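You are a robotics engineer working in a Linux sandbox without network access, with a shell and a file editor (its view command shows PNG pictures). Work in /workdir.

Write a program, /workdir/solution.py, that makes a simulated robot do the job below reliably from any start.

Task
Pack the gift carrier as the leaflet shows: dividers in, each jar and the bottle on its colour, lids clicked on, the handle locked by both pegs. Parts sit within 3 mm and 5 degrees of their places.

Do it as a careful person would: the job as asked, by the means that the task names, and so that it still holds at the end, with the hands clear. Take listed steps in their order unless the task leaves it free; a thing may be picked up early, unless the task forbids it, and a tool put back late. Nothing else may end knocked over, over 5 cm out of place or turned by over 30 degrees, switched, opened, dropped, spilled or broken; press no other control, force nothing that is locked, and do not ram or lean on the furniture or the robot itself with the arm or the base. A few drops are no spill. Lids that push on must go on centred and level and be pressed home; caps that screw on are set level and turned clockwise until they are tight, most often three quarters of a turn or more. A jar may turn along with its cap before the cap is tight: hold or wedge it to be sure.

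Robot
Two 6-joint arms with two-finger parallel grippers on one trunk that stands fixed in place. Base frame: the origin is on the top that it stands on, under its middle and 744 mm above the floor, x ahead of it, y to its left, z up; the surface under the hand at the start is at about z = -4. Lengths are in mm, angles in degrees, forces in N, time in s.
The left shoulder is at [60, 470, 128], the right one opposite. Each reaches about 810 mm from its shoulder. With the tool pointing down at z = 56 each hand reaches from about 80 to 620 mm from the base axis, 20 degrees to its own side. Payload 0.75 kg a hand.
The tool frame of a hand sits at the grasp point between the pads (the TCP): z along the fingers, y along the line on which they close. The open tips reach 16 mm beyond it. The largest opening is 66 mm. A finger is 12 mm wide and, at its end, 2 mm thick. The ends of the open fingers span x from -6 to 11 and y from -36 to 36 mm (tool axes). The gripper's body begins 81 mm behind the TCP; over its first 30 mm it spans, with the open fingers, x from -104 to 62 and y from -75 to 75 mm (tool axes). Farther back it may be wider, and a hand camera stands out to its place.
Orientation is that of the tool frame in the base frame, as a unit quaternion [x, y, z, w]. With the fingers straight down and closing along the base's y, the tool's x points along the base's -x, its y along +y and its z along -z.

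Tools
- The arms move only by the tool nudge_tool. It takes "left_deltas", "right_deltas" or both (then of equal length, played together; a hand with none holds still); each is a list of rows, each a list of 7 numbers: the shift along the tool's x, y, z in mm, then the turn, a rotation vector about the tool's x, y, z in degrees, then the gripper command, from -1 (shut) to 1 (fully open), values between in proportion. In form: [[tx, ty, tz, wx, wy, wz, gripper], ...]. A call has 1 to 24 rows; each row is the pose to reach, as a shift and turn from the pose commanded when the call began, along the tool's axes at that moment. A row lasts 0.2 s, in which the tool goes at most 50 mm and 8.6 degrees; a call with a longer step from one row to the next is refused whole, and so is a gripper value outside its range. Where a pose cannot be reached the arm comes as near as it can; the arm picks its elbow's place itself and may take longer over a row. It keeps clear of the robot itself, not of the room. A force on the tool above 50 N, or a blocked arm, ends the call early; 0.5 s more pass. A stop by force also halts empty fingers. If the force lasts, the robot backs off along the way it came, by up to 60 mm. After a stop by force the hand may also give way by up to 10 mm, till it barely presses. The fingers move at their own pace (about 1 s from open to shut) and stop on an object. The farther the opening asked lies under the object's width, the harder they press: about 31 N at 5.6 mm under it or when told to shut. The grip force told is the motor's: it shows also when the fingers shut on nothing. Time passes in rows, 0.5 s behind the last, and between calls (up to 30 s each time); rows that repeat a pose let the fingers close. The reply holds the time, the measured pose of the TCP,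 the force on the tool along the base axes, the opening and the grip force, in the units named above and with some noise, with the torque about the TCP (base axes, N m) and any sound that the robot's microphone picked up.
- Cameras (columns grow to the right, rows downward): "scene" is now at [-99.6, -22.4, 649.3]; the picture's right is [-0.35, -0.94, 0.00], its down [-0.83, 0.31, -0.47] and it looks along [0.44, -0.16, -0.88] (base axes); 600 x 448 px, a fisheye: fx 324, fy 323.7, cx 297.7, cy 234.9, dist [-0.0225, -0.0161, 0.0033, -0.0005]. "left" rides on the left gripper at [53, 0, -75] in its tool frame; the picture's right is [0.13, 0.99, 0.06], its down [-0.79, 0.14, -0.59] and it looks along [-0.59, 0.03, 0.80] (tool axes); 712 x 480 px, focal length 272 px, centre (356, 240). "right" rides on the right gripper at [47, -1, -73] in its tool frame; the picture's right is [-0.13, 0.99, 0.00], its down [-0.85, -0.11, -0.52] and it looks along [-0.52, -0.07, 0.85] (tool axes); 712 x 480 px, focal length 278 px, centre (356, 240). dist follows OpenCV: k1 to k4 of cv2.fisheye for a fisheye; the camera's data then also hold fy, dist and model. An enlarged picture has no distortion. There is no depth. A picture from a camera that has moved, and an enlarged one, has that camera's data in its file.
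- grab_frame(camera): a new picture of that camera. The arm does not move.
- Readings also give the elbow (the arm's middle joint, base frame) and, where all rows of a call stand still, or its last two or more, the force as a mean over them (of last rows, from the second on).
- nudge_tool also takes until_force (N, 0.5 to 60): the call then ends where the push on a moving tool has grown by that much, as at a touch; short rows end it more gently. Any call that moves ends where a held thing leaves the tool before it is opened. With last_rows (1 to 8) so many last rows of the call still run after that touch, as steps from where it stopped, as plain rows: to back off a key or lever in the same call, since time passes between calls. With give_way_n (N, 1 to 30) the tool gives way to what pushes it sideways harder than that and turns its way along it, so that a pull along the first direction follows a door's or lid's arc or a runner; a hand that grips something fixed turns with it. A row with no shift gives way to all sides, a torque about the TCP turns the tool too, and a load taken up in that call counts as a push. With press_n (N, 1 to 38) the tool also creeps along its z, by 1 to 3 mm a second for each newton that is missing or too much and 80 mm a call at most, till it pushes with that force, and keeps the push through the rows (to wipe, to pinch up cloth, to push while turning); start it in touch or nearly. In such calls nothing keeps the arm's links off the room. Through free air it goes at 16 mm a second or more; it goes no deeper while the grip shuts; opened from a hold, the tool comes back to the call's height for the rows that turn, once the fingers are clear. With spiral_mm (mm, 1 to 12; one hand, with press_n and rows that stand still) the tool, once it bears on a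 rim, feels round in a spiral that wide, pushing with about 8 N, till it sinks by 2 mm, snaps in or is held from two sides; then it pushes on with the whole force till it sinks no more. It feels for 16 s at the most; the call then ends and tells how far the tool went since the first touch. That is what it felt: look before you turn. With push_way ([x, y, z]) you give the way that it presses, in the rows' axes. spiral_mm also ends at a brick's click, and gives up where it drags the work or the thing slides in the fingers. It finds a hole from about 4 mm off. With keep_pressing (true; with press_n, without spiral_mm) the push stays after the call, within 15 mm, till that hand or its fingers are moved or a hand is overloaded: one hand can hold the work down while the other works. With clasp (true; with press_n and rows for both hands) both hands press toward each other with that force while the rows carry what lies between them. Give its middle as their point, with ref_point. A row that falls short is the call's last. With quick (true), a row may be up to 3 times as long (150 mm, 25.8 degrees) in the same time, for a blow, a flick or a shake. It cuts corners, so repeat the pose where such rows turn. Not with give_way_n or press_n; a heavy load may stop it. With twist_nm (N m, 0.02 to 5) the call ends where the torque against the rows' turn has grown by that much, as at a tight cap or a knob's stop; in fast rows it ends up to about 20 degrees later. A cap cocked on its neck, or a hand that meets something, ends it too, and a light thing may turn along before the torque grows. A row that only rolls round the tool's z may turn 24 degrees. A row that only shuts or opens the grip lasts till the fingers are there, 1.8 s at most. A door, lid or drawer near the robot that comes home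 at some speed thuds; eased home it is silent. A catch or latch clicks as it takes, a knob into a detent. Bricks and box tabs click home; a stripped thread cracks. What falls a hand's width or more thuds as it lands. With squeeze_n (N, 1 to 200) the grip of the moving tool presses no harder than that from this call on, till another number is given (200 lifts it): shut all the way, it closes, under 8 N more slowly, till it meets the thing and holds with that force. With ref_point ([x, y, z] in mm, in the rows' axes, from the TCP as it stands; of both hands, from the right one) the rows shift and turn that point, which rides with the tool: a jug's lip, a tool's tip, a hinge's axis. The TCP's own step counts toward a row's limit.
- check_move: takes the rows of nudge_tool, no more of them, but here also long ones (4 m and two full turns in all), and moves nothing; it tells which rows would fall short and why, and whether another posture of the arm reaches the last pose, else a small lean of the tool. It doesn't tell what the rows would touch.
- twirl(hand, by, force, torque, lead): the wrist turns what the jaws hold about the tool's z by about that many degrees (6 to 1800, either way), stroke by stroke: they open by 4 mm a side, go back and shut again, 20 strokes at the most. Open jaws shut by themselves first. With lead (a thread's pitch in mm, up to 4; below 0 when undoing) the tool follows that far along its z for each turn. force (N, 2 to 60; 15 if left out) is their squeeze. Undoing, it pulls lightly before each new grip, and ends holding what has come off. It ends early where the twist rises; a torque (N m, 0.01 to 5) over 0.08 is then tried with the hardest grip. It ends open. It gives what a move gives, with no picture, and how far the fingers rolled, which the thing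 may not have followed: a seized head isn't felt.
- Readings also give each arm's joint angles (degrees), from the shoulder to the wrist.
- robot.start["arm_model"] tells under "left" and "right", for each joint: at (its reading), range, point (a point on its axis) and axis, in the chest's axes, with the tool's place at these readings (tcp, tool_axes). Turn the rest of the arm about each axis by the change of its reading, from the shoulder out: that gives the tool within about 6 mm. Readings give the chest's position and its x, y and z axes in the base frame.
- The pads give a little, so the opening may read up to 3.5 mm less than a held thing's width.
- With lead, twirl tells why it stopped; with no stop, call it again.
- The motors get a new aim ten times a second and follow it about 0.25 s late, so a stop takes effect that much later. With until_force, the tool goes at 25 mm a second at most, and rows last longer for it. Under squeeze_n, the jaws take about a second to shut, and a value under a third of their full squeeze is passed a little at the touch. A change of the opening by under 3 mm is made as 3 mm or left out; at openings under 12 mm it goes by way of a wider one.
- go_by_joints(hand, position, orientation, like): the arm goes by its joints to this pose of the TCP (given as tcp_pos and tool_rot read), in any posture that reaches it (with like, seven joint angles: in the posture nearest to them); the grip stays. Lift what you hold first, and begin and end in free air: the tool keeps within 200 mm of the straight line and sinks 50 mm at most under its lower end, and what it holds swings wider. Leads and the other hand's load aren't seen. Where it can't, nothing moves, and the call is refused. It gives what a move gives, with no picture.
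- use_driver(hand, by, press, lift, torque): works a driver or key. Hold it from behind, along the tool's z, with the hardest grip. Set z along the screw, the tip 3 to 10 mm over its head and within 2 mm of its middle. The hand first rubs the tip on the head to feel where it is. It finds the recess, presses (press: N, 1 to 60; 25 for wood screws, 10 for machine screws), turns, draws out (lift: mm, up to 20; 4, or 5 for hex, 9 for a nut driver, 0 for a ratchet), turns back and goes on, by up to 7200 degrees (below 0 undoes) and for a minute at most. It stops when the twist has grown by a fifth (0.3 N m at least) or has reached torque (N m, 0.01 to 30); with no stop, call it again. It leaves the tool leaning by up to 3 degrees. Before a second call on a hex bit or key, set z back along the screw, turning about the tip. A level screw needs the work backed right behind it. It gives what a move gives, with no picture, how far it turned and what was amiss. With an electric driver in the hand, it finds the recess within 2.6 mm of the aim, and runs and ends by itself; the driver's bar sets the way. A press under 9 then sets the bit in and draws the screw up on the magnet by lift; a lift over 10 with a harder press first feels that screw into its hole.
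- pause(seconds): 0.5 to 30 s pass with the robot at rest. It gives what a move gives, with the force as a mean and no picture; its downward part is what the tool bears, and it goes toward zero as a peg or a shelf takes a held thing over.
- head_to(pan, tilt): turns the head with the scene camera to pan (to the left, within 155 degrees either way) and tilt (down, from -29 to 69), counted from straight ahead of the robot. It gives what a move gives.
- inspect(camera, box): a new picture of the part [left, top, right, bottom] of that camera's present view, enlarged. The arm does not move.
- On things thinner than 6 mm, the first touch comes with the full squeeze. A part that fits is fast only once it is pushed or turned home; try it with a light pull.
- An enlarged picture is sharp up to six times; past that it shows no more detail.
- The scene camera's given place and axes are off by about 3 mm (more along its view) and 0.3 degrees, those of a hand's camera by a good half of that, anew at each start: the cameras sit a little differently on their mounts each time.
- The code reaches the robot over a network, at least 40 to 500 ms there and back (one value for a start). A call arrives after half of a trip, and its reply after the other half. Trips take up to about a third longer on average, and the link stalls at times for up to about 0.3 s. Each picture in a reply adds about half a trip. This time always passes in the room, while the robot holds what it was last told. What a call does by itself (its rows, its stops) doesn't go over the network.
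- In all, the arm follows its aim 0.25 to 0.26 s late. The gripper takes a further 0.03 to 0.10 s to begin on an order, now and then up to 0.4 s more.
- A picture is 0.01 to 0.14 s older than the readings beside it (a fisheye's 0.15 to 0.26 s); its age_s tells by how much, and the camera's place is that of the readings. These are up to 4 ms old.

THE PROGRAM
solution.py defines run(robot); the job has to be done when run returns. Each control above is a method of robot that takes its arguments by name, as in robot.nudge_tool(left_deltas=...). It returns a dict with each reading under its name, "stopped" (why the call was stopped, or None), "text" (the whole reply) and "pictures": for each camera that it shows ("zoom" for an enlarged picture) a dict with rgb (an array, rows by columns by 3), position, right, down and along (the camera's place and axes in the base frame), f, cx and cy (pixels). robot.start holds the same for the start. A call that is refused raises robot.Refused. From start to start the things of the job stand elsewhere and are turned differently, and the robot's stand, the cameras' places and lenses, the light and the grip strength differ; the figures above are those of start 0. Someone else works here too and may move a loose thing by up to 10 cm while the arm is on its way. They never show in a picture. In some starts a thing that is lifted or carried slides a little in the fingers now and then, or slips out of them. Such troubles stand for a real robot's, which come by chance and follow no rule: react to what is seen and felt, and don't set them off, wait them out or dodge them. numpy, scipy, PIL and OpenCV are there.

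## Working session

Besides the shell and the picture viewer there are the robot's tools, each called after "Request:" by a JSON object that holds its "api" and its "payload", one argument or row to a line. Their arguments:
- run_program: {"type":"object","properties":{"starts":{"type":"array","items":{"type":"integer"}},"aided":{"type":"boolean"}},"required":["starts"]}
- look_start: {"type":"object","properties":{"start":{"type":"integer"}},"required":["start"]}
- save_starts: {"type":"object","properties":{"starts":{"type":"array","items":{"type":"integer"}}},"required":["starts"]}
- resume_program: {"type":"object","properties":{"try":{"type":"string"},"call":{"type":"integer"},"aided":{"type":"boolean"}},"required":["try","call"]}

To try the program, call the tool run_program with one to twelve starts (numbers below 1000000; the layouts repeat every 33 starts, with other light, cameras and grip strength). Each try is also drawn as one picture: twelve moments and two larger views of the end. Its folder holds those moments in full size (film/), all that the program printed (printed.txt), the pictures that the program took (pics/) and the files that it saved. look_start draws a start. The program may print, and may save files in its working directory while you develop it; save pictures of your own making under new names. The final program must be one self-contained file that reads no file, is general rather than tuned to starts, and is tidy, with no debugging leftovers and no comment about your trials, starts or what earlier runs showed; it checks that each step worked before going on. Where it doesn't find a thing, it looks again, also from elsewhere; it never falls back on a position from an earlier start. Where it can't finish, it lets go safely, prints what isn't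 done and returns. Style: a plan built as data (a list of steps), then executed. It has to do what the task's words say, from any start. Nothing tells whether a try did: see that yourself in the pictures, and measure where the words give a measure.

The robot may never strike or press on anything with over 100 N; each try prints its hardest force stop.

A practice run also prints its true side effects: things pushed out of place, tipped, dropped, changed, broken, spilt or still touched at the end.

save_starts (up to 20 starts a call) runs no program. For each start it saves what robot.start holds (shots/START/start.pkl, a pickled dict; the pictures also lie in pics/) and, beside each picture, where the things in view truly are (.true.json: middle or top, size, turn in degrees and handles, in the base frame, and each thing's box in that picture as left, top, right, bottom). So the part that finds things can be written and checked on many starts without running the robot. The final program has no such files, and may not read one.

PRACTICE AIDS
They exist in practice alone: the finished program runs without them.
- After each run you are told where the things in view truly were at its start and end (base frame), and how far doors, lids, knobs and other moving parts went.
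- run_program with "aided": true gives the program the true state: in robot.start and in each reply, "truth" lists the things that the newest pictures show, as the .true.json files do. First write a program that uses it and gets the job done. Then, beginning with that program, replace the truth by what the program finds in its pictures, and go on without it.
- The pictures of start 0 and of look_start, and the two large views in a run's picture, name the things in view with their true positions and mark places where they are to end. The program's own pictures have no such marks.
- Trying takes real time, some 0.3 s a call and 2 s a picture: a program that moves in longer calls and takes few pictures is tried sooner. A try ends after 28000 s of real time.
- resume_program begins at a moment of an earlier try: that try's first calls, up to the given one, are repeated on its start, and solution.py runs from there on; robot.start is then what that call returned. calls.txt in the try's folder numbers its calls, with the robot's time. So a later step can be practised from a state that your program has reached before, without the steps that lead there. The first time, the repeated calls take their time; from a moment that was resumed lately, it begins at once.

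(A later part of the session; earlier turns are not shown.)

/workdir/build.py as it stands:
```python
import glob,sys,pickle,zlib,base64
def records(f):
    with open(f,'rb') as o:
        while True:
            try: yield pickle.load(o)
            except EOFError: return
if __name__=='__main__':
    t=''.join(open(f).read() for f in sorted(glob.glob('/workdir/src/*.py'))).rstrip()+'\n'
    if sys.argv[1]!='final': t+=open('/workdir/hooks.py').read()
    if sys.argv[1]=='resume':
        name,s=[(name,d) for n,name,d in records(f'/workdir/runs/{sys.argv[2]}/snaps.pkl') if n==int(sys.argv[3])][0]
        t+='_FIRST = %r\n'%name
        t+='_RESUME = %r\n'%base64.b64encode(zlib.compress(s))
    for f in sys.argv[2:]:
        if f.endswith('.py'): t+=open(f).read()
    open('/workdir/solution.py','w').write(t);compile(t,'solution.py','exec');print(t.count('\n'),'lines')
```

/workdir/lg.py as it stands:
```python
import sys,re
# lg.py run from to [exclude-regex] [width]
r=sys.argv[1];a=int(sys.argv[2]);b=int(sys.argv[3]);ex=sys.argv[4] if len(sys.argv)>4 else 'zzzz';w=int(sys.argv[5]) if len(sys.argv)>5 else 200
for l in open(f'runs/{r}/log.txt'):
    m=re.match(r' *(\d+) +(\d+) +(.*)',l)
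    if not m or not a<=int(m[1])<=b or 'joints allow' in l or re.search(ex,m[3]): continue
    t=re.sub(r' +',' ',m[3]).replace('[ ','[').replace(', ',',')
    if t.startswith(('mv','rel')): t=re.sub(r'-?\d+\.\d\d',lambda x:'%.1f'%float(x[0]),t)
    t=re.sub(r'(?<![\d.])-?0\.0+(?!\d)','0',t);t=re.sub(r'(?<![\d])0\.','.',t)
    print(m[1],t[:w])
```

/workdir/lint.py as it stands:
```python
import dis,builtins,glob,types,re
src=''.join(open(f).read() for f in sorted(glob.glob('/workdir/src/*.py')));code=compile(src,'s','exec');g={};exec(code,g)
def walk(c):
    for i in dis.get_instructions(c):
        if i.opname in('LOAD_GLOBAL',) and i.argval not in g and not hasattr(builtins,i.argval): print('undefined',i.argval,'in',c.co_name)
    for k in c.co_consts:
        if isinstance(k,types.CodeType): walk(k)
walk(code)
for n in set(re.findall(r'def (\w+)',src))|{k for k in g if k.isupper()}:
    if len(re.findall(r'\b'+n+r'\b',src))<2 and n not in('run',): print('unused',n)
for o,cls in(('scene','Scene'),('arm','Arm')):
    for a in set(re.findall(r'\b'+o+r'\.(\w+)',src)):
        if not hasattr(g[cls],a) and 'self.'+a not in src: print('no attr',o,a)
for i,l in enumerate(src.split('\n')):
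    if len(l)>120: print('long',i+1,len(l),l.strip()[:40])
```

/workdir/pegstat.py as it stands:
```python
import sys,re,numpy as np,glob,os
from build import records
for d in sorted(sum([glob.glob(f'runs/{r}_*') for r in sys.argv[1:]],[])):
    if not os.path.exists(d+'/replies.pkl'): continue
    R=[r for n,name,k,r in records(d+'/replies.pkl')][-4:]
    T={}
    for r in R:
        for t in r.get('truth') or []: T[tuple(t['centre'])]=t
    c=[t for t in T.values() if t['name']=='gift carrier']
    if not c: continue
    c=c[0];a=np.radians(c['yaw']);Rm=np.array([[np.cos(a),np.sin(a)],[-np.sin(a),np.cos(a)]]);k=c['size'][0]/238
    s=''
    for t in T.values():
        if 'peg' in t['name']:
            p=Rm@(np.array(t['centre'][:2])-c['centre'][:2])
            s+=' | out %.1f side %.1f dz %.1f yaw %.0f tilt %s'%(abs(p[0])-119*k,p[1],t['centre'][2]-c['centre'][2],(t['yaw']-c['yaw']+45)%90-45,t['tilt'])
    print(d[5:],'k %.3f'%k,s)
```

Request:
{"api": "run_program", "payload": {
  "starts": [157,223,190,58,89],
  "aided": true
}}

```text
start 157: the program ran to its end; ended at 1073 s after 735 calls; force stops 0; side effects: none; picture: runs/055_start157/film.png
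truly, at the start (base frame, mm): gift carrier middle [173.0, 80.0, 13.0], turned -82.0 degrees; long divider middle [233.0, 296.0, 12.0], turned 79.0 degrees; short divider middle [196.0, 303.0, 12.0], turned 79.0 degrees; short divider middle [135.0, 311.0, 9.0], turned 80.0 degrees; star anise jar middle [255.0, -173.0, 22.0], turned -63.0 degrees; cinnamon jar middle [205.0, -370.0, 22.0], turned -77.0 degrees; clove jar middle [255.0, -112.0, 22.0], turned -104.0 degrees; cardamom jar middle [240.0, -306.0, 22.0], turned -112.0 degrees; coriander jar middle [327.0, -251.0, 22.0], turned -75.0 degrees; fish sauce bottle middle [395.0, -182.0, 37.0], turned -121.0 degrees; carrying handle middle [306.0, 194.0, 52.0], turned -94.0 degrees; locking peg middle [-42.0, 332.0, 0.0], turned 75.0 degrees; locking peg middle [344.0, 409.0, 0.0], turned 89.0 degrees; jar lid middle [72.0, -101.0, 0.0], turned -44.0 degrees; jar lid middle [62.0, -257.0, 0.0], turned -127.0 degrees; jar lid middle [16.0, -303.0, 0.0], turned 0.0 degrees
truly, at the end (base frame, mm): gift carrier middle [169.0, 83.0, 13.0], turned -80.0 degrees; long divider middle [169.0, 82.0, 18.0], turned -80.0 degrees; short divider middle [175.0, 54.0, 18.0], turned -170.0 degrees; short divider middle [164.0, 110.0, 18.0], turned 10.0 degrees; star anise jar middle [131.0, 133.0, 31.0], turned -46.0 degrees; cinnamon jar middle [141.0, 76.0, 31.0], turned -44.0 degrees; clove jar middle [151.0, 20.0, 31.0], turned -110.0 degrees; cardamom jar middle [188.0, 142.0, 31.0], turned -57.0 degrees; coriander jar middle [207.0, 32.0, 31.0], turned -66.0 degrees; fish sauce bottle middle [197.0, 87.0, 46.0], turned -111.0 degrees; carrying handle middle [169.0, 82.0, 60.0], turned -80.0 degrees; locking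 peg middle [150.0, 193.0, 19.0], turned 100.0 degrees; locking peg middle [188.0, -28.0, 19.0], turned -81.0 degrees; jar lid middle [141.0, 76.0, 58.0], turned -79.0 degrees; jar lid middle [151.0, 20.0, 58.0], turned -148.0 degrees; jar lid middle [207.0, 32.0, 58.0], turned -140.0 degrees
jar 2: the jar is not where it was seen
peg 2: the carrier is being pushed along
The carrier is packed and its handle is locked.
calls 735 cpu 116

start 223: the program ran to its end; ended at 1076 s after 779 calls; force stops 0; side effects: none; picture: runs/055_start223/film.png
truly, at the start (base frame, mm): gift carrier middle [173.0, 80.0, 13.0], turned -82.0 degrees; long divider middle [233.0, 296.0, 12.0], turned 79.0 degrees; short divider middle [196.0, 303.0, 12.0], turned 79.0 degrees; short divider middle [135.0, 311.0, 9.0], turned 80.0 degrees; star anise jar middle [255.0, -173.0, 22.0], turned -63.0 degrees; cinnamon jar middle [205.0, -370.0, 22.0], turned -77.0 degrees; clove jar middle [255.0, -112.0, 22.0], turned -104.0 degrees; cardamom jar middle [240.0, -306.0, 22.0], turned -112.0 degrees; coriander jar middle [327.0, -251.0, 22.0], turned -75.0 degrees; fish sauce bottle middle [395.0, -182.0, 37.0], turned -121.0 degrees; carrying handle middle [306.0, 194.0, 52.0], turned -94.0 degrees; locking peg middle [-42.0, 332.0, 0.0], turned 75.0 degrees; locking peg middle [344.0, 409.0, 0.0], turned 89.0 degrees; jar lid middle [72.0, -101.0, 0.0], turned -44.0 degrees; jar lid middle [62.0, -257.0, 0.0], turned -127.0 degrees; jar lid middle [16.0, -303.0, 0.0], turned 0.0 degrees
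truly, at the end (base frame, mm): gift carrier middle [173.0, 79.0, 13.0], turned -82.0 degrees; long divider middle [173.0, 78.0, 18.0], turned -82.0 degrees; short divider middle [178.0, 50.0, 18.0], turned -172.0 degrees; short divider middle [169.0, 106.0, 18.0], turned 8.0 degrees; star anise jar middle [137.0, 131.0, 31.0], turned -47.0 degrees; cinnamon jar middle [145.0, 75.0, 31.0], turned 178.0 degrees; clove jar middle [153.0, 18.0, 31.0], turned -118.0 degrees; cardamom jar middle [192.0, 138.0, 31.0], turned -59.0 degrees; coriander jar middle [210.0, 26.0, 31.0], turned -67.0 degrees; fish sauce bottle middle [201.0, 83.0, 46.0], turned -113.0 degrees; carrying handle middle [173.0, 78.0, 60.0], turned -82.0 degrees; locking peg middle [157.0, 189.0, 19.0], turned 98.0 degrees; locking peg middle [189.0, -32.0, 19.0], turned -82.0 degrees; jar lid middle [153.0, 18.0, 58.0], turned -82.0 degrees; jar lid middle [192.0, 138.0, 58.0], turned 93.0 degrees; jar lid middle [210.0, 26.0, 58.0], turned -112.0 degrees
bottle: the right arm was stopped: stopped in row 5 (right hand): the held thing left the tool; the commanded pose is now the measured one
lid 1: the lid is not where it was seen
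lid 5: jar 5 is 2.4 mm and 0.0 degrees off its place
The carrier is packed and its handle is locked.
calls 779 cpu 123

start 190: the program ran to its end; ended at 985 s after 668 calls; force stops 0; side effects: none; picture: runs/055_start190/film.png
truly, at the start (base frame, mm): gift carrier middle [173.0, 80.0, 13.0], turned -82.0 degrees; long divider middle [233.0, 296.0, 12.0], turned 79.0 degrees; short divider middle [196.0, 303.0, 12.0], turned 79.0 degrees; short divider middle [135.0, 311.0, 9.0], turned 80.0 degrees; star anise jar middle [255.0, -173.0, 22.0], turned -63.0 degrees; cinnamon jar middle [205.0, -370.0, 22.0], turned -77.0 degrees; clove jar middle [255.0, -112.0, 22.0], turned -104.0 degrees; cardamom jar middle [240.0, -306.0, 22.0], turned -112.0 degrees; coriander jar middle [327.0, -251.0, 22.0], turned -75.0 degrees; fish sauce bottle middle [395.0, -182.0, 37.0], turned -121.0 degrees; carrying handle middle [306.0, 194.0, 52.0], turned -94.0 degrees; locking peg middle [-42.0, 332.0, 0.0], turned 75.0 degrees; locking peg middle [344.0, 409.0, 0.0], turned 89.0 degrees; jar lid middle [72.0, -101.0, 0.0], turned -44.0 degrees; jar lid middle [62.0, -257.0, 0.0], turned -127.0 degrees; jar lid middle [16.0, -303.0, 0.0], turned 0.0 degrees
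truly, at the end (base frame, mm): gift carrier middle [173.0, 79.0, 13.0], turned -82.0 degrees; long divider middle [174.0, 78.0, 18.0], turned -82.0 degrees; short divider middle [178.0, 50.0, 18.0], turned 8.0 degrees; short divider middle [170.0, 106.0, 18.0], turned 8.0 degrees; star anise jar middle [137.0, 131.0, 31.0], turned -47.0 degrees; cinnamon jar middle [146.0, 75.0, 31.0], turned 177.0 degrees; clove jar middle [153.0, 19.0, 31.0], turned -119.0 degrees; cardamom jar middle [194.0, 137.0, 31.0], turned -67.0 degrees; coriander jar middle [209.0, 25.0, 31.0], turned -60.0 degrees; fish sauce bottle middle [202.0, 83.0, 46.0], turned -106.0 degrees; carrying handle middle [173.0, 78.0, 60.0], turned -82.0 degrees; locking peg middle [157.0, 189.0, 19.0], turned 98.0 degrees; locking peg middle [189.0, -32.0, 19.0], turned -82.0 degrees; jar lid middle [153.0, 19.0, 58.0], turned -82.0 degrees; jar lid middle [209.0, 25.0, 58.0], turned -165.0 degrees; jar lid middle [194.0, 137.0, 58.0], turned -159.0 degrees
The carrier is packed and its handle is locked.
calls 668 cpu 104

start 58: the program ran to its end; ended at 931 s after 670 calls; force stops 0; side effects: none; picture: runs/055_start58/film.png
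truly, at the start (base frame, mm): gift carrier middle [173.0, 80.0, 13.0], turned -82.0 degrees; long divider middle [233.0, 296.0, 12.0], turned 79.0 degrees; short divider middle [196.0, 303.0, 12.0], turned 79.0 degrees; short divider middle [135.0, 311.0, 9.0], turned 80.0 degrees; star anise jar middle [255.0, -173.0, 22.0], turned -63.0 degrees; cinnamon jar middle [205.0, -370.0, 22.0], turned -77.0 degrees; clove jar middle [255.0, -112.0, 22.0], turned -104.0 degrees; cardamom jar middle [240.0, -306.0, 22.0], turned -112.0 degrees; coriander jar middle [327.0, -251.0, 22.0], turned -75.0 degrees; fish sauce bottle middle [395.0, -182.0, 37.0], turned -121.0 degrees; carrying handle middle [306.0, 194.0, 52.0], turned -94.0 degrees; locking peg middle [-42.0, 332.0, 0.0], turned 75.0 degrees; locking peg middle [344.0, 409.0, 0.0], turned 89.0 degrees; jar lid middle [72.0, -101.0, 0.0], turned -44.0 degrees; jar lid middle [62.0, -257.0, 0.0], turned -127.0 degrees; jar lid middle [16.0, -303.0, 0.0], turned 0.0 degrees
truly, at the end (base frame, mm): gift carrier middle [174.0, 77.0, 13.0], turned -82.0 degrees; long divider middle [173.0, 77.0, 18.0], turned 98.0 degrees; short divider middle [178.0, 48.0, 18.0], turned -172.0 degrees; short divider middle [170.0, 104.0, 18.0], turned 8.0 degrees; star anise jar middle [137.0, 129.0, 31.0], turned -47.0 degrees; cinnamon jar middle [145.0, 72.0, 31.0], turned 176.0 degrees; clove jar middle [153.0, 16.0, 31.0], turned -112.0 degrees; cardamom jar middle [194.0, 137.0, 31.0], turned -59.0 degrees; coriander jar middle [210.0, 24.0, 31.0], turned -68.0 degrees; fish sauce bottle middle [202.0, 80.0, 46.0], turned -113.0 degrees; carrying handle middle [174.0, 76.0, 60.0], turned -82.0 degrees; locking peg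 middle [158.0, 187.0, 19.0], turned 98.0 degrees; locking peg middle [189.0, -34.0, 19.0], turned -82.0 degrees; jar lid middle [153.0, 16.0, 58.0], turned -83.0 degrees; jar lid middle [210.0, 24.0, 58.0], turned -164.0 degrees; jar lid middle [194.0, 137.0, 58.0], turned -158.0 degrees
The carrier is packed and its handle is locked.
calls 670 cpu 105

start 89: the program ran to its end; ended at 837 s after 669 calls; force stops 0; side effects: none; picture: runs/055_start89/film.png
truly, at the start (base frame, mm): gift carrier middle [283.0, 41.0, 13.0], turned -93.0 degrees; long divider middle [349.0, 275.0, 12.0], turned -65.0 degrees; short divider middle [313.0, 258.0, 12.0], turned 116.0 degrees; short divider middle [278.0, 241.0, 12.0], turned 116.0 degrees; star anise jar middle [493.0, -294.0, 22.0], turned -120.0 degrees; cinnamon jar middle [374.0, -216.0, 22.0], turned -100.0 degrees; cardamom jar middle [431.0, -291.0, 22.0], turned -138.0 degrees; clove jar middle [426.0, -161.0, 22.0], turned -142.0 degrees; coriander jar middle [250.0, -283.0, 22.0], turned -127.0 degrees; fish sauce bottle middle [330.0, -155.0, 38.0], turned -100.0 degrees; carrying handle middle [447.0, 208.0, 53.0], turned -87.0 degrees; locking peg middle [119.0, -354.0, -1.0], turned -68.0 degrees; locking peg middle [279.0, 388.0, -1.0], turned 72.0 degrees; jar lid middle [213.0, -134.0, -1.0], turned -79.0 degrees; jar lid middle [162.0, -163.0, -1.0], turned -76.0 degrees; jar lid middle [117.0, 321.0, -1.0], turned 103.0 degrees
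truly, at the end (base frame, mm): gift carrier middle [283.0, 41.0, 13.0], turned -93.0 degrees; long divider middle [283.0, 41.0, 18.0], turned -93.0 degrees; short divider middle [282.0, 10.0, 18.0], turned 177.0 degrees; short divider middle [285.0, 69.0, 18.0], turned 177.0 degrees; star anise jar middle [256.0, 101.0, 32.0], turned -78.0 degrees; cinnamon jar middle [252.0, 42.0, 32.0], turned -102.0 degrees; cardamom jar middle [250.0, -16.0, 32.0], turned -118.0 degrees; clove jar middle [316.0, 97.0, 32.0], turned -125.0 degrees; coriander jar middle [308.0, -19.0, 32.0], turned -129.0 degrees; fish sauce bottle middle [312.0, 39.0, 47.0], turned -103.0 degrees; carrying handle middle [283.0, 41.0, 61.0], turned -93.0 degrees; locking peg middle [289.0, 157.0, 18.0], turned 87.0 degrees; locking peg middle [277.0, -76.0, 18.0], turned -93.0 degrees; jar lid middle [250.0, -16.0, 59.0], turned -81.0 degrees; jar lid middle [252.0, 42.0, 59.0], turned -112.0 degrees; jar lid middle [316.0, 97.0, 59.0], turned 100.0 degrees
The carrier is packed and its handle is locked.
calls 669 cpu 99
```

```bash
cd /workdir && python3 pegstat.py 055; python3 chk.py $(ls runs | grep ^055_) | sed 's/.*| true/true/'; for s in 157 223 190 58 89; do echo "=== $s"; awk '/>pin_in left/{f=1} f' runs/055_start$s/log.txt | grep -E "SETBACK|      MEASURED peg|mv .* gap 0" | grep -v " mv [12] " | sed 's/  */ /g'; done | cut -c1-90; n=$(grep ">pin_in left" runs/055_start157/log.txt | head -1 | awk '{print $1}'); python3 lg.py 055_start157 $n $((n+30)) "fit|watch" 130
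```

```text
055_start157 k 0.941  | out -0.4 side 0.4 dz 6.0 yaw 0 tilt 4 | out 0.6 side -0.6 dz 6.0 yaw -1 tilt 4
055_start190 k 0.941  | out -0.8 side -0.5 dz 6.0 yaw 0 tilt 4 | out 0.1 side 0.4 dz 6.0 yaw 0 tilt 4
055_start223 k 0.941  | out -0.8 side -0.5 dz 6.0 yaw 0 tilt 4 | out 0.1 side 0.4 dz 6.0 yaw 0 tilt 4
055_start58 k 0.941  | out -0.8 side -0.5 dz 6.0 yaw 0 tilt 4 | out 0.0 side -0.6 dz 6.0 yaw 0 tilt 4
055_start89 k 0.983  | out -0.8 side -0.1 dz 5.0 yaw 0 tilt 4 | out 0.2 side 0.1 dz 5.0 yaw 0 tilt 4
true jars 0.9 2.0 2.3 1.4 0.6 0.6 tilts p4 p4 snaps 5 watches 46
true jars 0.4 1.0 0.2 2.0 1.9 1.1 tilts p4 p4 snaps 5 watches 40
true jars 0.4 0.3 0.8 1.1 1.3 0.2 tilts p4 p4 snaps 5 watches 42
true jars 1.0 1.1 1.1 0.4 0.9 0.7 tilts p4 p4 snaps 5 watches 38
true jars 0.6 1.6 0.8 1.3 1.6 0.5 tilts p4 p4 snaps 5 watches 42
=== 157
 671 992 SETBACK the carrier is being pushed along
 722 1059 mv 8 [ 146.50 216.20 34.70] miss [-0.97 1.62 -1.27] [ 0.28 -0.02 -0.24] gap 0.0
 727 1062 MEASURED peg 0.3 5.8 [ 0.30 0.06 -0.37] [-0.17 -5.77 -0.29] seat [110, 0]
=== 223
 766 1063 mv 9 [ 155.30 213.30 34.00] miss [-1.12 2.08 -1.02] [ 0.29 0.22 0.19] gap 0.0
 771 1066 MEASURED peg 0.6 5.0 [ 0.39 0.44 -0.46] [-0.11 -4.91 0.92] seat [110, 0]
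=== 190
 654 970 mv 8 [ 155.30 213.10 34.40] miss [ 0.00 2.74 -2.44] [ 0.45 0.27 0.01] gap 0.0
 659 973 MEASURED peg 0.6 5.0 [ 0.25 0.60 -0.59] [ 0.21 -5.02 -0.19] seat [110, 0]
=== 58
 656 917 mv 9 [ 154.80 211.90 34.00] miss [ 0.54 1.91 -0.20] [ 0.21 0.15 0.19] gap 0.0
 661 920 MEASURED peg 0.5 6.0 [ 0.40 -0.27 -0.33] [-0.21 -5.98 0.26] seat [111, 0]
=== 89
 656 829 mv 8 [ 294.10 184.20 33.30] miss [ 1.96 2.90 0.13] [ 0.18 -0.04 0.30] gap 0.0
 661 831 MEASURED peg 0.5 4.6 [ 0.32 -0.40 -0.68] [-0.14 -4.50 1.01] seat [115, 0]
640 mv 6 [292.5 158.0 42.2] miss [-.8 -.7 .1] [-.2 .1 -.1] gap 14.1
640 >pin_in left
642 mv 46 [153.1 232.5 31.3] miss [.5 1.4 -.4] [-.1 -.1 .2] gap 14.1
645 rel [-32.5 0 -.7 -1.7 -1.5 .2] pads [.1 -.1 .6 1.8 -1.5 -.5] fix [-.2 -.2 -.3 0 0 0]
646 mv 4 [154.1 223.1 32.0] miss [-.6 -1.3 -.2] [-.3 .2 .1] gap 14.1
647 mv 1 [154.1 223.1 32.0] miss [-.3 0 -.6] [0 .1 -.1] gap 14.1
648 mv 5 [155.2 214.2 32.0] miss [-1.3 2.7 -.5] [.7 .1 0] gap 14.1
651 rel [-16.1 -.9 -.4 -.3 -.5 -.3] pads [0 -.1 .8 2.1 -2.6 -.3] fix [-.2 0 -.2 0 0 0]
652 mv 4 [156.6 205.4 32.2] miss [-.3 3.2 -2.1] [.7 .1 -.2] gap 14.1
653 mv 2 [155.6 212.8 32.2] miss [-.8 -1.3 -.4] [.3 0 -.6] gap 14.1
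656 rel [-12.9 .4 -1.0 0 -.9 -1.3] pads [.1 -.1 .4 2.2 -3.8 .2] fix [.9 .6 .5 0 0 .1]
657 mv 3 [155.9 204.9 32.2] miss [.1 4.2 -2.5] [.8 .1 .1] gap 14.1
658 mv 2 [154.6 213.2 32.0] miss [-.6 -1.1 -.9] [.1 .1 -.3] gap 14.1
661 rel [-10.2 1.2 -2.0 .5 .6 -.3] pads [-.4 -.1 1.3 1.6 -3.3 -.1] fix [.6 1.2 .6 0 0 0]
662 mv 2 [153.5 206.4 32.0] miss [.3 3.7 -2.6] [.8 -.1 -.1] gap 14.1
663 mv 2 [153.1 214.3 33.0] miss [-.9 -1.2 -1.1] [.3 -.1 -.5] gap 14.1
666 rel [-11.1 .9 -2.3 .3 .5 -1.0] pads [-.6 -.1 1.5 1.4 -3.0 -.1] fix [.7 1.5 1.2 0 .1 0]
667 mv 3 [152.1 207.3 34.3] miss [-.7 4.8 -3.1] [1.1 .3 -.1] gap 14.1
668 mv 2 [150.6 216.5 33.4] miss [-1.0 -1.0 -1.3] [.3 .2 -.4] gap 14.1
```

```bash
cd /workdir && python3 build.py final && ./py lint.py; wc solution.py; cat m52.py; ls
```

```text
2443 lines
  2443  14844 115478 solution.py
import numpy as np
D={
30:((277,7,18,-92),[(277,7,23,87),(276,-24,23,178),(279,37,23,178)],[(249,69),(246,7),(244,-52),(309,66),(305,-54),(307,6)],(277,6,67,-92),[(281,126,24,88),(272,-112,24,-92)]),
31:((281,-9,23,-90),[(281,-9,29,-90),(281,-41,29,-180),(282,22,29,180)],[(249,54),(249,-8),(248,-74),(312,53),(313,-73),(313,-9)],(281,-8,76,-90),[(281,-135,29,-90),(281,117,29,90)]),
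32:((253,35,21,90),[(253,35,26,90),(252,5,26,180),(253,65,26,-180)],[(283,-25),(283,34),(283,96),(223,-26),(223,94),(223,35)],(253,35,71,-90),[(252,154,27,90),(253,-84,27,-90)]),
119:((255,62,17,-84),[(255,62,22,96),(251,93,22,-174),(259,30,22,-174)],[(217,120),(224,58),(230,-4),(280,126),(292,1),(286,65)],(255,62,68,-84),[(242,185,22,96),(267,-62,22,-84)]),
120:((307,-43,15,-100),[(307,-43,20,-100),(312,-12,20,-10),(301,-74,20,170)],[(287,25),(276,-37),(264,-98),(349,14),(326,-110),(338,-48)],(307,-43,66,-100),[(284,-165,20,-100),(328,80,20,80)]),
121:((290,36,19,-97),[(290,36,24,83),(294,66,24,173),(285,6,24,-7)],[(266,102),(259,41),(252,-22),(327,95),(313,-29),(320,33)],(290,36,69,-97),[(274,-85,24,-97),(305,158,24,83)]),
122:((283,40,13,-93),[(283,40,18,-93),(281,11,18,177),(284,70,18,177)],[(256,101),(254,42),(250,-19),(315,97),(309,-21),(313,38)],(283,39,61,-93),[(290,158,18,83),(276,-76,18,-93)]),
123:((246,53,18,-99),[(246,53,23,81),(241,22,23,172),(251,84,23,-9)],[(225,121),(214,58),(205,-5),(287,110),(268,-12),(277,49)],(245,53,69,-99),[(265,176,24,81),(226,-69,24,-99)]),
124:((178,53,13,-82),[(178,53,18,-82),(182,25,18,8),(174,81,18,8)],[(142,106),(149,50),(157,-7),(198,112),(214,1),(206,57)],(178,52,60,-82),[(163,164,19,98),(193,-58,19,-82)]),
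125:((285,15,24,-96),[(285,15,29,84),(282,-18,29,174),(289,47,29,174)],[(260,83),(253,18),(246,-47),(325,77),(311,-53),(317,11)],(285,14,77,-96),[(272,-113,30,-96),(298,143,30,84)]),
}
for s,(c,dv,js,h,pg) in D.items():
    a=np.radians(c[3]);R=np.array([[np.cos(a),np.sin(a)],[-np.sin(a),np.cos(a)]]);o=np.array(c[:2],float)
    L=lambda p:R@(np.array(p[:2])-o)
    k=np.hypot(*np.subtract(dv[1][:2],dv[2][:2]))/60
    k2=np.hypot(*np.subtract(pg[0][:2],pg[1][:2]))/238
    e=[min(np.hypot(*(L(j)-np.array([x,y])*k2)) for x in(-60,0,60) for y in(-30,30)) for j in js]
    ang=lambda t:(t-c[3]+45)%90-45
    print(s,'k %.3f %.3f'%(k,k2),'jars',np.round(e,1),'div',[np.round(L(d),1).tolist() for d in dv],[ang(d[3]) for d in dv],'handle',np.round(L(h),1),ang(h[3]),'pegs',[np.round(L(p),1).tolist() for p in pg],[ang(p[3]) for p in pg])
build.py
chk.py
dev.py
devcal.py
drops.py
e61.py
e62.py
e63.py
e64.py
e65.py
e66.py
e67.py
e68.py
e69.py
e70.py
e71.py
e72.py
e73.py
e74.py
e75.py
e76.py
e77.py
e78.py
e79.py
e80.py
e81.py
ed.py
exp
hooks.py
kin.py
lg.py
lint.py
m52.py
mont.py
off.py
pegstat.py
pics
pics.py
plot.py
py
refine.py
rp.py
runs
shots
solution.py
src
stack.py
start0
stats.py
stop.py
t1.py
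t10.py
t11.py
t12.py
t13.py
t14.py
t15.py
t16.py
t17.py
t18.py
t19.py
t2.py
t20.py
t21.py
t22.py
t23.py
t24.py
t25.py
t26.py
t27.py
t28.py
t29.py
t3.py
t30.py
t31.py
t32.py
t33.py
t34.py
t35.py
t36.py
t37.py
t38.py
t39.py
t4.py
t40.py
t41.py
t42.py
t43.py
t44.py
t45.py
t46.py
t47.py
t48.py
t49.py
t5.py
t50.py
t51.py
t6.py
t60.py
t61.py
t62.py
t63.py
t64.py
t65.py
t66.py
t67.py
t68.py
t69.py
t7.py
t70.py
t71.py
t72.py
t73.py
t74.py
t75.py
t76.py
t77.py
t78.py
t79.py
t8.py
t80.py
t81.py
t82.py
t83.py
t84.py
t85.py
t86.py
t87.py
t88.py
t89.py
t9.py
t90.py
tmp
tr.py
tru.py
until.py
util.py
```

```bash
cd /workdir && grep -n -i -E "truth|aided|open\(|pickle|debug|trial|start [0-9]|run [0-9]|earlier|TODO|XXX|imwrite|savez|hook" solution.py; echo ---; grep -n "print(" solution.py; echo ---; sed -n 1,420p solution.py
```

```text
663:    """The first of these scores and poses, leaving out poses that are much like an earlier one."""
1582:    for earlier in arm.tried:
1583:        cost += 4 * (norm((poses[:, 0] - earlier) * (100, 100, 100, 1), axis=(1, 2)) < 15)
2235:# carrier or of the part of an earlier step. A step without a part checks all earlier ones.
---
2417:            print(f"{step.name}: {mishap}")
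2424:            print(f"The {arm.side} hand is not parked: {mishap}")
2436:            print(f"survey: {mishap}")
2438:        print("Not done: the whole job, since the kit was not made out.")
2443:    print("Not done: " + ", ".join(left) if left else "The carrier is packed and its handle is locked.")
---
"""Packs the gift carrier: dividers, jars and bottle, lids, handle and pegs.

The parts are found by fitting their edges to the pictures. make_plan lists the steps. execute fetches
and seats the part of each, measures how it sits, and after a setback looks anew and tries again."""
import contextlib
import functools
import itertools
from collections import namedtuple

import cv2
import numpy as np
from scipy import ndimage
from scipy.linalg import block_diag
from scipy.optimize import least_squares, linear_sum_assignment
from scipy.spatial.transform import Rotation

cv2.setNumThreads(1)

# ---------------------------------------------------------------- geometry (mm, degrees)

RAD = np.pi / 180
EX, EZ = np.eye(3)[[0, 2]]
norm = np.linalg.norm
inv = np.linalg.inv


def rot(vector):
    """Rotation matrix of a rotation vector."""
    return cv2.Rodrigues(np.asarray(vector, float) * RAD)[0]


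def rotvec(R):
    return Rotation.from_matrix(R[:3, :3]).as_rotvec() / RAD


def rx(a):
    return rot([a, 0, 0])


def ry(a):
    return rot([0, a, 0])


def rz(a):
    return rot([0, 0, a])


def pose(R=None, p=(0, 0, 0)):
    T = np.eye(4)
    if R is not None:
        T[:3, :3] = R
    T[:3, 3] = p
    return T


def shift(x=0.0, y=0.0, z=0.0):
    return pose(p=(x, y, z))


def apply(T, points):
    return np.asarray(points, float) @ T[:3, :3].T + T[:3, 3]


def twist(x):
    """The pose of a shift x[:3] and a turn x[3:]."""
    return pose(rot(x[3:]), x[:3])


def between(A, B):
    """Shift and turn that lead from pose A to pose B, along A's axes."""
    D = inv(A) @ B
    return np.concatenate([D[:3, 3], rotvec(D)])


def heading(T):
    return np.arctan2(T[1, 0], T[0, 0]) / RAD


def lean(T):
    return np.arccos(np.clip(T[2, 2], -1, 1)) / RAD


def wrap(a, period=360.0):
    return (a + period / 2) % period - period / 2


def unit(v):
    return v / (norm(v, axis=-1, keepdims=True) + 1e-12)


def rigid(T):
    """The nearest true pose."""
    u, _, v = np.linalg.svd(T[:3, :3])
    return pose(u @ v, T[:3, 3])


def straight(A, B, step, turn=5.0):
    """Poses from A (left out) to B, at most step and turn apart."""
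    way = between(A, B)
    n = int(max(norm(way[:3]) / step, norm(way[3:]) / turn)) + 1
    return [A @ twist(way * (i + 1) / n) for i in range(n)]


def spread(*sigmas):
    return np.diag(np.square(sigmas).astype(float) + 1e-8)


# ---------------------------------------------------------------- shapes of the parts

SQUARE = ((-1, -1), (1, -1), (1, 1), (-1, 1))


class Shape:
    """Edges to look for, and boxes and drums that hide what is behind them.

    A loop that runs anticlockwise has polarity +1 if it is brighter inside."""

    def __init__(self, step=4.0):
        self.step = step
        self.points, self.tangents = np.zeros((0, 3)), np.zeros((0, 3))
        self.polarity = np.zeros(0)
        self.boxes = np.zeros((0, 2, 3))
        self.drums = np.zeros((0, 3))
        self.flanks = np.zeros((0, 3))
        self.glass = np.zeros((0, 3))
        self.paint = np.zeros((0, 3))

    def add(self, points, tangents, polarity):
        self.points = np.vstack([self.points, points])
        self.tangents = np.vstack([self.tangents, np.broadcast_to(tangents, points.shape)])
        self.polarity = np.append(self.polarity, np.full(len(points), polarity))

    def line(self, a, b, polarity=0, step=None):
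        a, b = np.array(a, float), np.array(b, float)
        n = max(2, round(norm(b - a) / (step or self.step)))
        t = (np.arange(n) + 1) / (n + 1)
        self.add(a + t[:, None] * (b - a), unit(b - a), polarity)

    def loop(self, corners, polarity=0, step=None):
        for a, b in zip(corners, [*corners[1:], corners[0]]):
            self.line(a, b, polarity, step)

    def rectangle(self, x0, x1, y0, y1, z, polarity=0, step=None):
        self.loop([(x0, y0, z), (x1, y0, z), (x1, y1, z), (x0, y1, z)], polarity, step)

    def circle(self, radius, z, polarity=0, centre=(0, 0), n=32):
        a = (np.arange(n) + 0.5) * 2 * np.pi / n
        out = np.stack([np.cos(a), np.sin(a), 0 * a], 1)
        self.add(radius * out + [*centre, z], np.cross(EZ, out), polarity)

    def prism(self, outline, half):
        """The edges of an outline in x and z that is drawn out along y."""
        for y in (-half, half):
            self.loop([(x, y, z) for x, z in outline])
        for x, z in outline:
            self.line((x, -half, z), (x, half, z), step=2)

    def hole(self, x, z, half, polarity=0):
        self.loop([(x, half * a, z + half * b) for a, b in SQUARE], polarity, 2.5)

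    def box(self, x0, x1, y0, y1, z0, z1):
        corners = np.sort([[x0, y0, z0], [x1, y1, z1]], axis=0)
        self.boxes = np.concatenate([self.boxes, corners[None]])

    def drum(self, radius, z0, z1, flanks=True):
        self.drums = np.vstack([self.drums, [radius, z0, z1]])
        if flanks:
            self.flanks = np.vstack([self.flanks, [radius, z0, z1]])

    def scaled(self, k):
        other = Shape()
        other.tangents, other.polarity = self.tangents, self.polarity
        for name in ("points", "boxes", "drums", "flanks", "glass", "paint"):
            setattr(other, name, getattr(self, name) * k)
        return other

    def edges(self, eye):
        """Points, tangents and polarities, with the drums' outlines as seen from eye."""
        points, tangents, polarity = [self.points], [self.tangents], [self.polarity]
        far, bearing = np.hypot(eye[0], eye[1]), np.arctan2(eye[1], eye[0])
        for radius, z0, z1 in self.flanks:
            if far > 1.15 * radius:
                z = np.linspace(z0, z1, max(4, int((z1 - z0) / 4)) + 2)[1:-1]
                for side in (-1, 1):
                    a = bearing + side * np.arccos(radius / far)
                    points.append(np.stack([0 * z + radius * np.cos(a), 0 * z + radius * np.sin(a), z], 1))
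                    tangents.append(np.tile(EZ, (len(z), 1)))
                    polarity.append(0 * z)
        return np.vstack(points), np.vstack(tangents), np.concatenate(polarity)

    def hides(self, eye, points, grow):
        """Which of the points lie behind this shape, made larger by grow."""
        d = points - eye + 1e-9
        hidden = np.zeros(len(points), bool)
        if len(self.boxes):
            a = (self.boxes[:, 0] - grow - eye)[:, :, None] / d.T
            b = (self.boxes[:, 1] + grow - eye)[:, :, None] / d.T
            enter, leave = np.minimum(a, b).max(1), np.maximum(a, b).min(1)
            hidden |= ((enter < leave) & (enter < 1) & (leave > 0)).any(0)
        for radius, z0, z1 in self.drums:
            a, b = (z0 - grow - eye[2]) / d[:, 2], (z1 + grow - eye[2]) / d[:, 2]
            dd = (d[:, :2] ** 2).sum(1)
            mid = -(d[:, :2] @ eye[:2]) / dd
            half = np.sqrt(np.maximum(mid ** 2 - (eye[:2] @ eye[:2] - (radius + grow) ** 2) / dd, 0))
            enter = np.maximum(np.minimum(a, b), mid - half)
            leave = np.minimum(np.maximum(a, b), mid + half)
            hidden |= (enter < leave) & (enter < 1) & (leave > 0)
        return hidden

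    def distance(self, points):
        """How far the points are from this shape; below zero inside it."""
        nearest, at = np.full(len(points), np.inf), np.ascontiguousarray(points.T)
        gaps = [np.maximum(low - at, at - high) for low, high in self.boxes[..., None]]
        gaps += [np.array([norm(at[:2], axis=0) - r, np.maximum(z0 - at[2], at[2] - z1)])
                 for r, z0, z1 in (*self.drums, *self.glass)]
        for gap in gaps:
            nearest = np.minimum(nearest, norm(np.maximum(gap, 0), axis=0) + np.minimum(gap.max(0), 0))
        return nearest

    def blocks(self):
        """The corners of the convex pieces."""
        return [patch(*box.T) for box in self.boxes] + [band(r, zs) for r, *zs in (*self.drums, *self.glass)]

    def bounds(self):
        ends = np.vstack([*self.boxes, *([(-r, -r, z0), (r, r, z1)] for r, z0, z1 in (*self.drums, *self.glass))])
        return np.array([ends.min(0), ends.max(0)])

    def laid(self, R, height=0.0):
        """The pose in which it has this attitude, its middle over the origin and its lowest point at a height."""
        middle = R @ self.bounds().mean(0)
        return pose(R, (-middle[0], -middle[1], height - (np.vstack(self.blocks()) @ R[2]).min()))

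    @functools.lru_cache(200)
    def corners(self):
        return np.array(list(itertools.product(*self.bounds().T)))


RIM, FLOOR, SOCKET_END, PEG_HOLE, LID_SEAT = 44.0, 10.0, 119.0, 28.6, 51.5
CARD_SLOPE = np.tan(30 * RAD)
CELLS = [(x, y) for y in (-30, 30) for x in (-60, 0, 60)]


def patch(xs, ys, zs):
    return np.array(list(itertools.product(xs, ys, zs)), float)


def band(radius, zs):
    return np.array([rz(a) @ (radius, 0, z) for a in range(0, 360, 10) for z in zs])


def mirrored(half):
    return half + [(-x, z) for x, z in half[::-1]]


def carrier_shape():
    s, groove = Shape(5), 4.75
    half = [(96, -65), (96, -20), (SOCKET_END, -20), (SOCKET_END, 20), (96, 20), (96, 65)]
    outer = half + [(-x, -y) for x, y in half]
    s.loop([(x, y, RIM) for x, y in outer], 1)
    s.rectangle(-96, 96, -65, 65, 0, step=10)
    for x, y in outer:
        if (abs(x), abs(y)) != (96, 20):
            s.line((x, y, 3), (x, y, RIM), step=8)
    half = [(86, -56), (86, -groove), (91, -groove), (91, groove), (86, groove), (86, 56)]
    for x in (30, -30):
        half += [(x + groove, 56), (x + groove, 61), (x - groove, 61), (x - groove, 56)]
    s.loop([(x, y, RIM) for x, y in half] + [(-x, -y, RIM) for x, y in half], -1)
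    s.box(-96, 96, -65, 65, 0, FLOOR)
    for cell in CELLS:
        s.circle(18.8, FLOOR + 0.35, centre=cell, n=20)
    for k in (-1, 1):
        s.rectangle(*sorted((105 * k, 112.6 * k)), -12.8, 12.8, RIM, -1, 3)
        s.hole(SOCKET_END * k, PEG_HOLE, 4, -k)
        s.box(96 * k, SOCKET_END * k, -20, 20, 0, RIM)
        s.box(91 * k, 96 * k, -65, 65, 0, RIM)
        s.box(-96, 96, 61 * k, 65 * k, 0, RIM)
        for x0, x1 in ((-96, -30 - groove), (groove - 30, 30 - groove), (30 + groove, 96)):
            s.box(x0, x1, 56 * k, 65 * k, 0, RIM)
        for m in (-1, 1):
            s.box(86 * k, 96 * k, groove * m, 65 * m, 0, RIM)
    s.paint = patch((-60, 0, 60), (-60, 60), [RIM])
    return s


def long_divider_shape():
    s = Shape(6)
    s.prism(mirrored([(90.45, 0), (90.45, 33.9), (34.8, 33.9), (34.8, 16.6), (25.2, 16.6), (25.2, 33.9)]), 3.9)
    s.box(-90.45, 90.45, -3.9, 3.9, 0, 16.6)
    for x0, x1 in ((-90.45, -34.8), (-25.2, 25.2), (34.8, 90.45)):
        s.box(x0, x1, -3.9, 3.9, 0, 33.9)
    s.paint = patch((-80, -60, -45, -15, 0, 15, 45, 60, 80), (-3.9, 3.9), [30])
    return s


def short_divider_shape():
    s = Shape(5)
    s.prism(mirrored([(4.8, 17.3), (4.8, 0), (60.45, 0), (60.45, 33.9)]), 3.9)
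    s.box(-60.45, 60.45, -3.9, 3.9, 17.3, 33.9)
    for k in (-1, 1):
        s.box(4.8 * k, 60.45 * k, -3.9, 3.9, 0, 33.9)
    s.paint = patch(range(-50, 60, 10), (-3.9, 3.9), [30])
    return s


def rack_shape():
    s = Shape(6)
    for y0, y1 in ((-57.2, -45), (-35, -5), (5, 35), (45, 57.2)):
        s.rectangle(-30, 30, y0, y1, 17.5)
        s.box(-30, 30, y0, y1, 0, 17.5)
    s.rectangle(-30, 30, -57.2, 57.2, 0, step=12)
    s.paint = patch((-20, 0, 20), (-51, -20, 20, 51), [17.5])
    return s


def jar_shape():
    s = Shape()
    for radius, z, n in ((22, 1.1, 16), (22.4, 17.2, 48), (22.4, 43.9, 48), (20.6, 46.9, 20), (18.6, 61.5, 20)):
        s.circle(radius, z, n=n)
    s.drum(22.4, 17.2, 43.9)
    for radius, z0, z1 in ((22, 0.5, 18), (20.6, 41, 46.9), (16, 44, 56)):
        s.drum(radius, z0, z1, flanks=False)
    s.glass = np.array([(22, 0, 48), (18.5, 0, 62)])
    s.paint = band(22.5, (20, 25, 36, 39, 42))
    return s


def bottle_shape():
    s = Shape()
    for radius, z, n in ((22, 1.1, 16), (22.4, 17.2, 48), (22.4, 43.6, 48), (21.6, 57.4, 24),
                         (11.85, 77.1, 28), (11.85, 93.3, 28)):
        s.circle(radius, z, n=n)
    s.drum(22.4, 17.2, 43.6)
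    s.drum(11.85, 77.1, 93.3)
    for radius, z0, z1 in ((22, 0.5, 18), (21.6, 40, 57.4), (16, 56, 68), (8, 67, 79)):
        s.drum(radius, z0, z1, flanks=False)
    s.paint = band(22.5, (20, 25, 36, 39, 42))
    return s


def with_lid(s, height):
    for radius, z, n in ((21.2, 15.5, 48), (22.3, 13.3, 24), (22.3, 0.1, 32)):
        s.circle(radius, height + z, n=n)
    s.drum(22.3, height + 0.1, height + 13.3)
    s.drum(21.2, height + 0.1, height + 15.5, flanks=False)
    return s


def lid_shape():
    s = with_lid(Shape(), 0)
    s.paint = np.vstack([band(8, (0, 15.5)), band(17, (0, 15.5))])
    return s


def handle_shape():
    s = Shape(8)
    s.prism(mirrored([(111.5, 112.6), (111.5, 125.4)]), 11.4)
    s.box(-111.5, 111.5, -11.4, 11.4, 112.6, 125.4)
    for k in (-1, 1):
        s.prism([(106 * k, 112), (106 * k, 0), (111.9 * k, 0), (111.9 * k, 112)], 11.9)
        s.box(106 * k, 111.9 * k, -11.9, 11.9, 0, 113.5)
        for x in (106, 111.9):
            s.hole(x * k, 20.5, 4.2)
    s.paint = patch(range(-100, 110, 20), (-11.4, 11.4), [120])
    return s


def peg_shape():
    s = Shape(2.5)
    s.prism([(-19.5, 0.4), (-2.5, 0.4), (-2.5, 15.6), (-19.5, 15.6)], 7.6)
    for a, b in SQUARE:
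        s.line((-2.5, 3.55 * a, 8 + 3.55 * b), (15.6, 3.55 * a, 8 + 3.55 * b))
        s.line((15.6, 3.55 * a, 8 + 3.55 * b), (18.9, 1.9 * a, 8 + 1.9 * b))
    s.hole(18.9, 8, 1.9)
    s.box(-19.5, -2.5, -7.6, 7.6, 0.4, 15.6)
    s.box(-3, 15.6, -3.55, 3.55, 4.45, 11.55)
    s.box(15, 18.9, -1.9, 1.9, 6.1, 9.9)
    s.paint = patch((-15, -11, -7), (-4, 0, 4), (0.4, 15.6))
    return s


def leaflet_shape():
    """A tent card; only the foot of its face is looked for."""
    s = Shape(6)
    s.line((120 * CARD_SLOPE, 210, 120), (0, 210, 0), 1, 4)
    s.line((0, 210, 0), (0, -210, 0), 1)
    s.line((0, -210, 0), (120 * CARD_SLOPE, -210, 120), 1, 4)
    for z in range(0, 260, 20):
        s.box(z * CARD_SLOPE + 1, 300 - z * CARD_SLOPE, -210, 210, z, z + 20)
    s.paint = patch([4], range(-200, 210, 20), [21])
    return s


def stand_shape():
    """The parts of the robot that stay where they are: the arms' feet and the camera's mast."""
    s = Shape()
    for k in (-1, 1):
        for x, y in ((90, 40), (66, 66), (40, 90)):
            s.box(60 - x, 60 + x, 470 * k - y, 470 * k + y, -10, 20)
        s.box(10, 110, 420 * k, 520 * k, -10, 430)
        s.box(-135, 125, 415 * k, 525 * k, -10, 90)
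        s.box(20, 100, 402 * k, 538 * k, -10, 90)
    s.drum(56, -10, 25, flanks=False)
    for z in range(0, 500, 50):
        s.box(-60 - 0.4 * z, 38 - 0.3 * z, -36, 36, z, z + 50)
    return s


SHAPES = {"carrier": carrier_shape(), "long divider": long_divider_shape(), "short divider": short_divider_shape(),
          "rack": rack_shape(), "jar": jar_shape(), "bottle": bottle_shape(), "lid": lid_shape(),
          "closed jar": with_lid(jar_shape(), LID_SEAT), "handle": handle_shape(), "peg": peg_shape(),
          "leaflet": leaflet_shape(), "stand": stand_shape()}


# ---------------------------------------------------------------- fitting shapes to pictures

class Frame:
    """A pose relative to a parent frame, or to the world."""

    def __init__(self, T, parent=None):
        self.T, self.parent = T, parent
```

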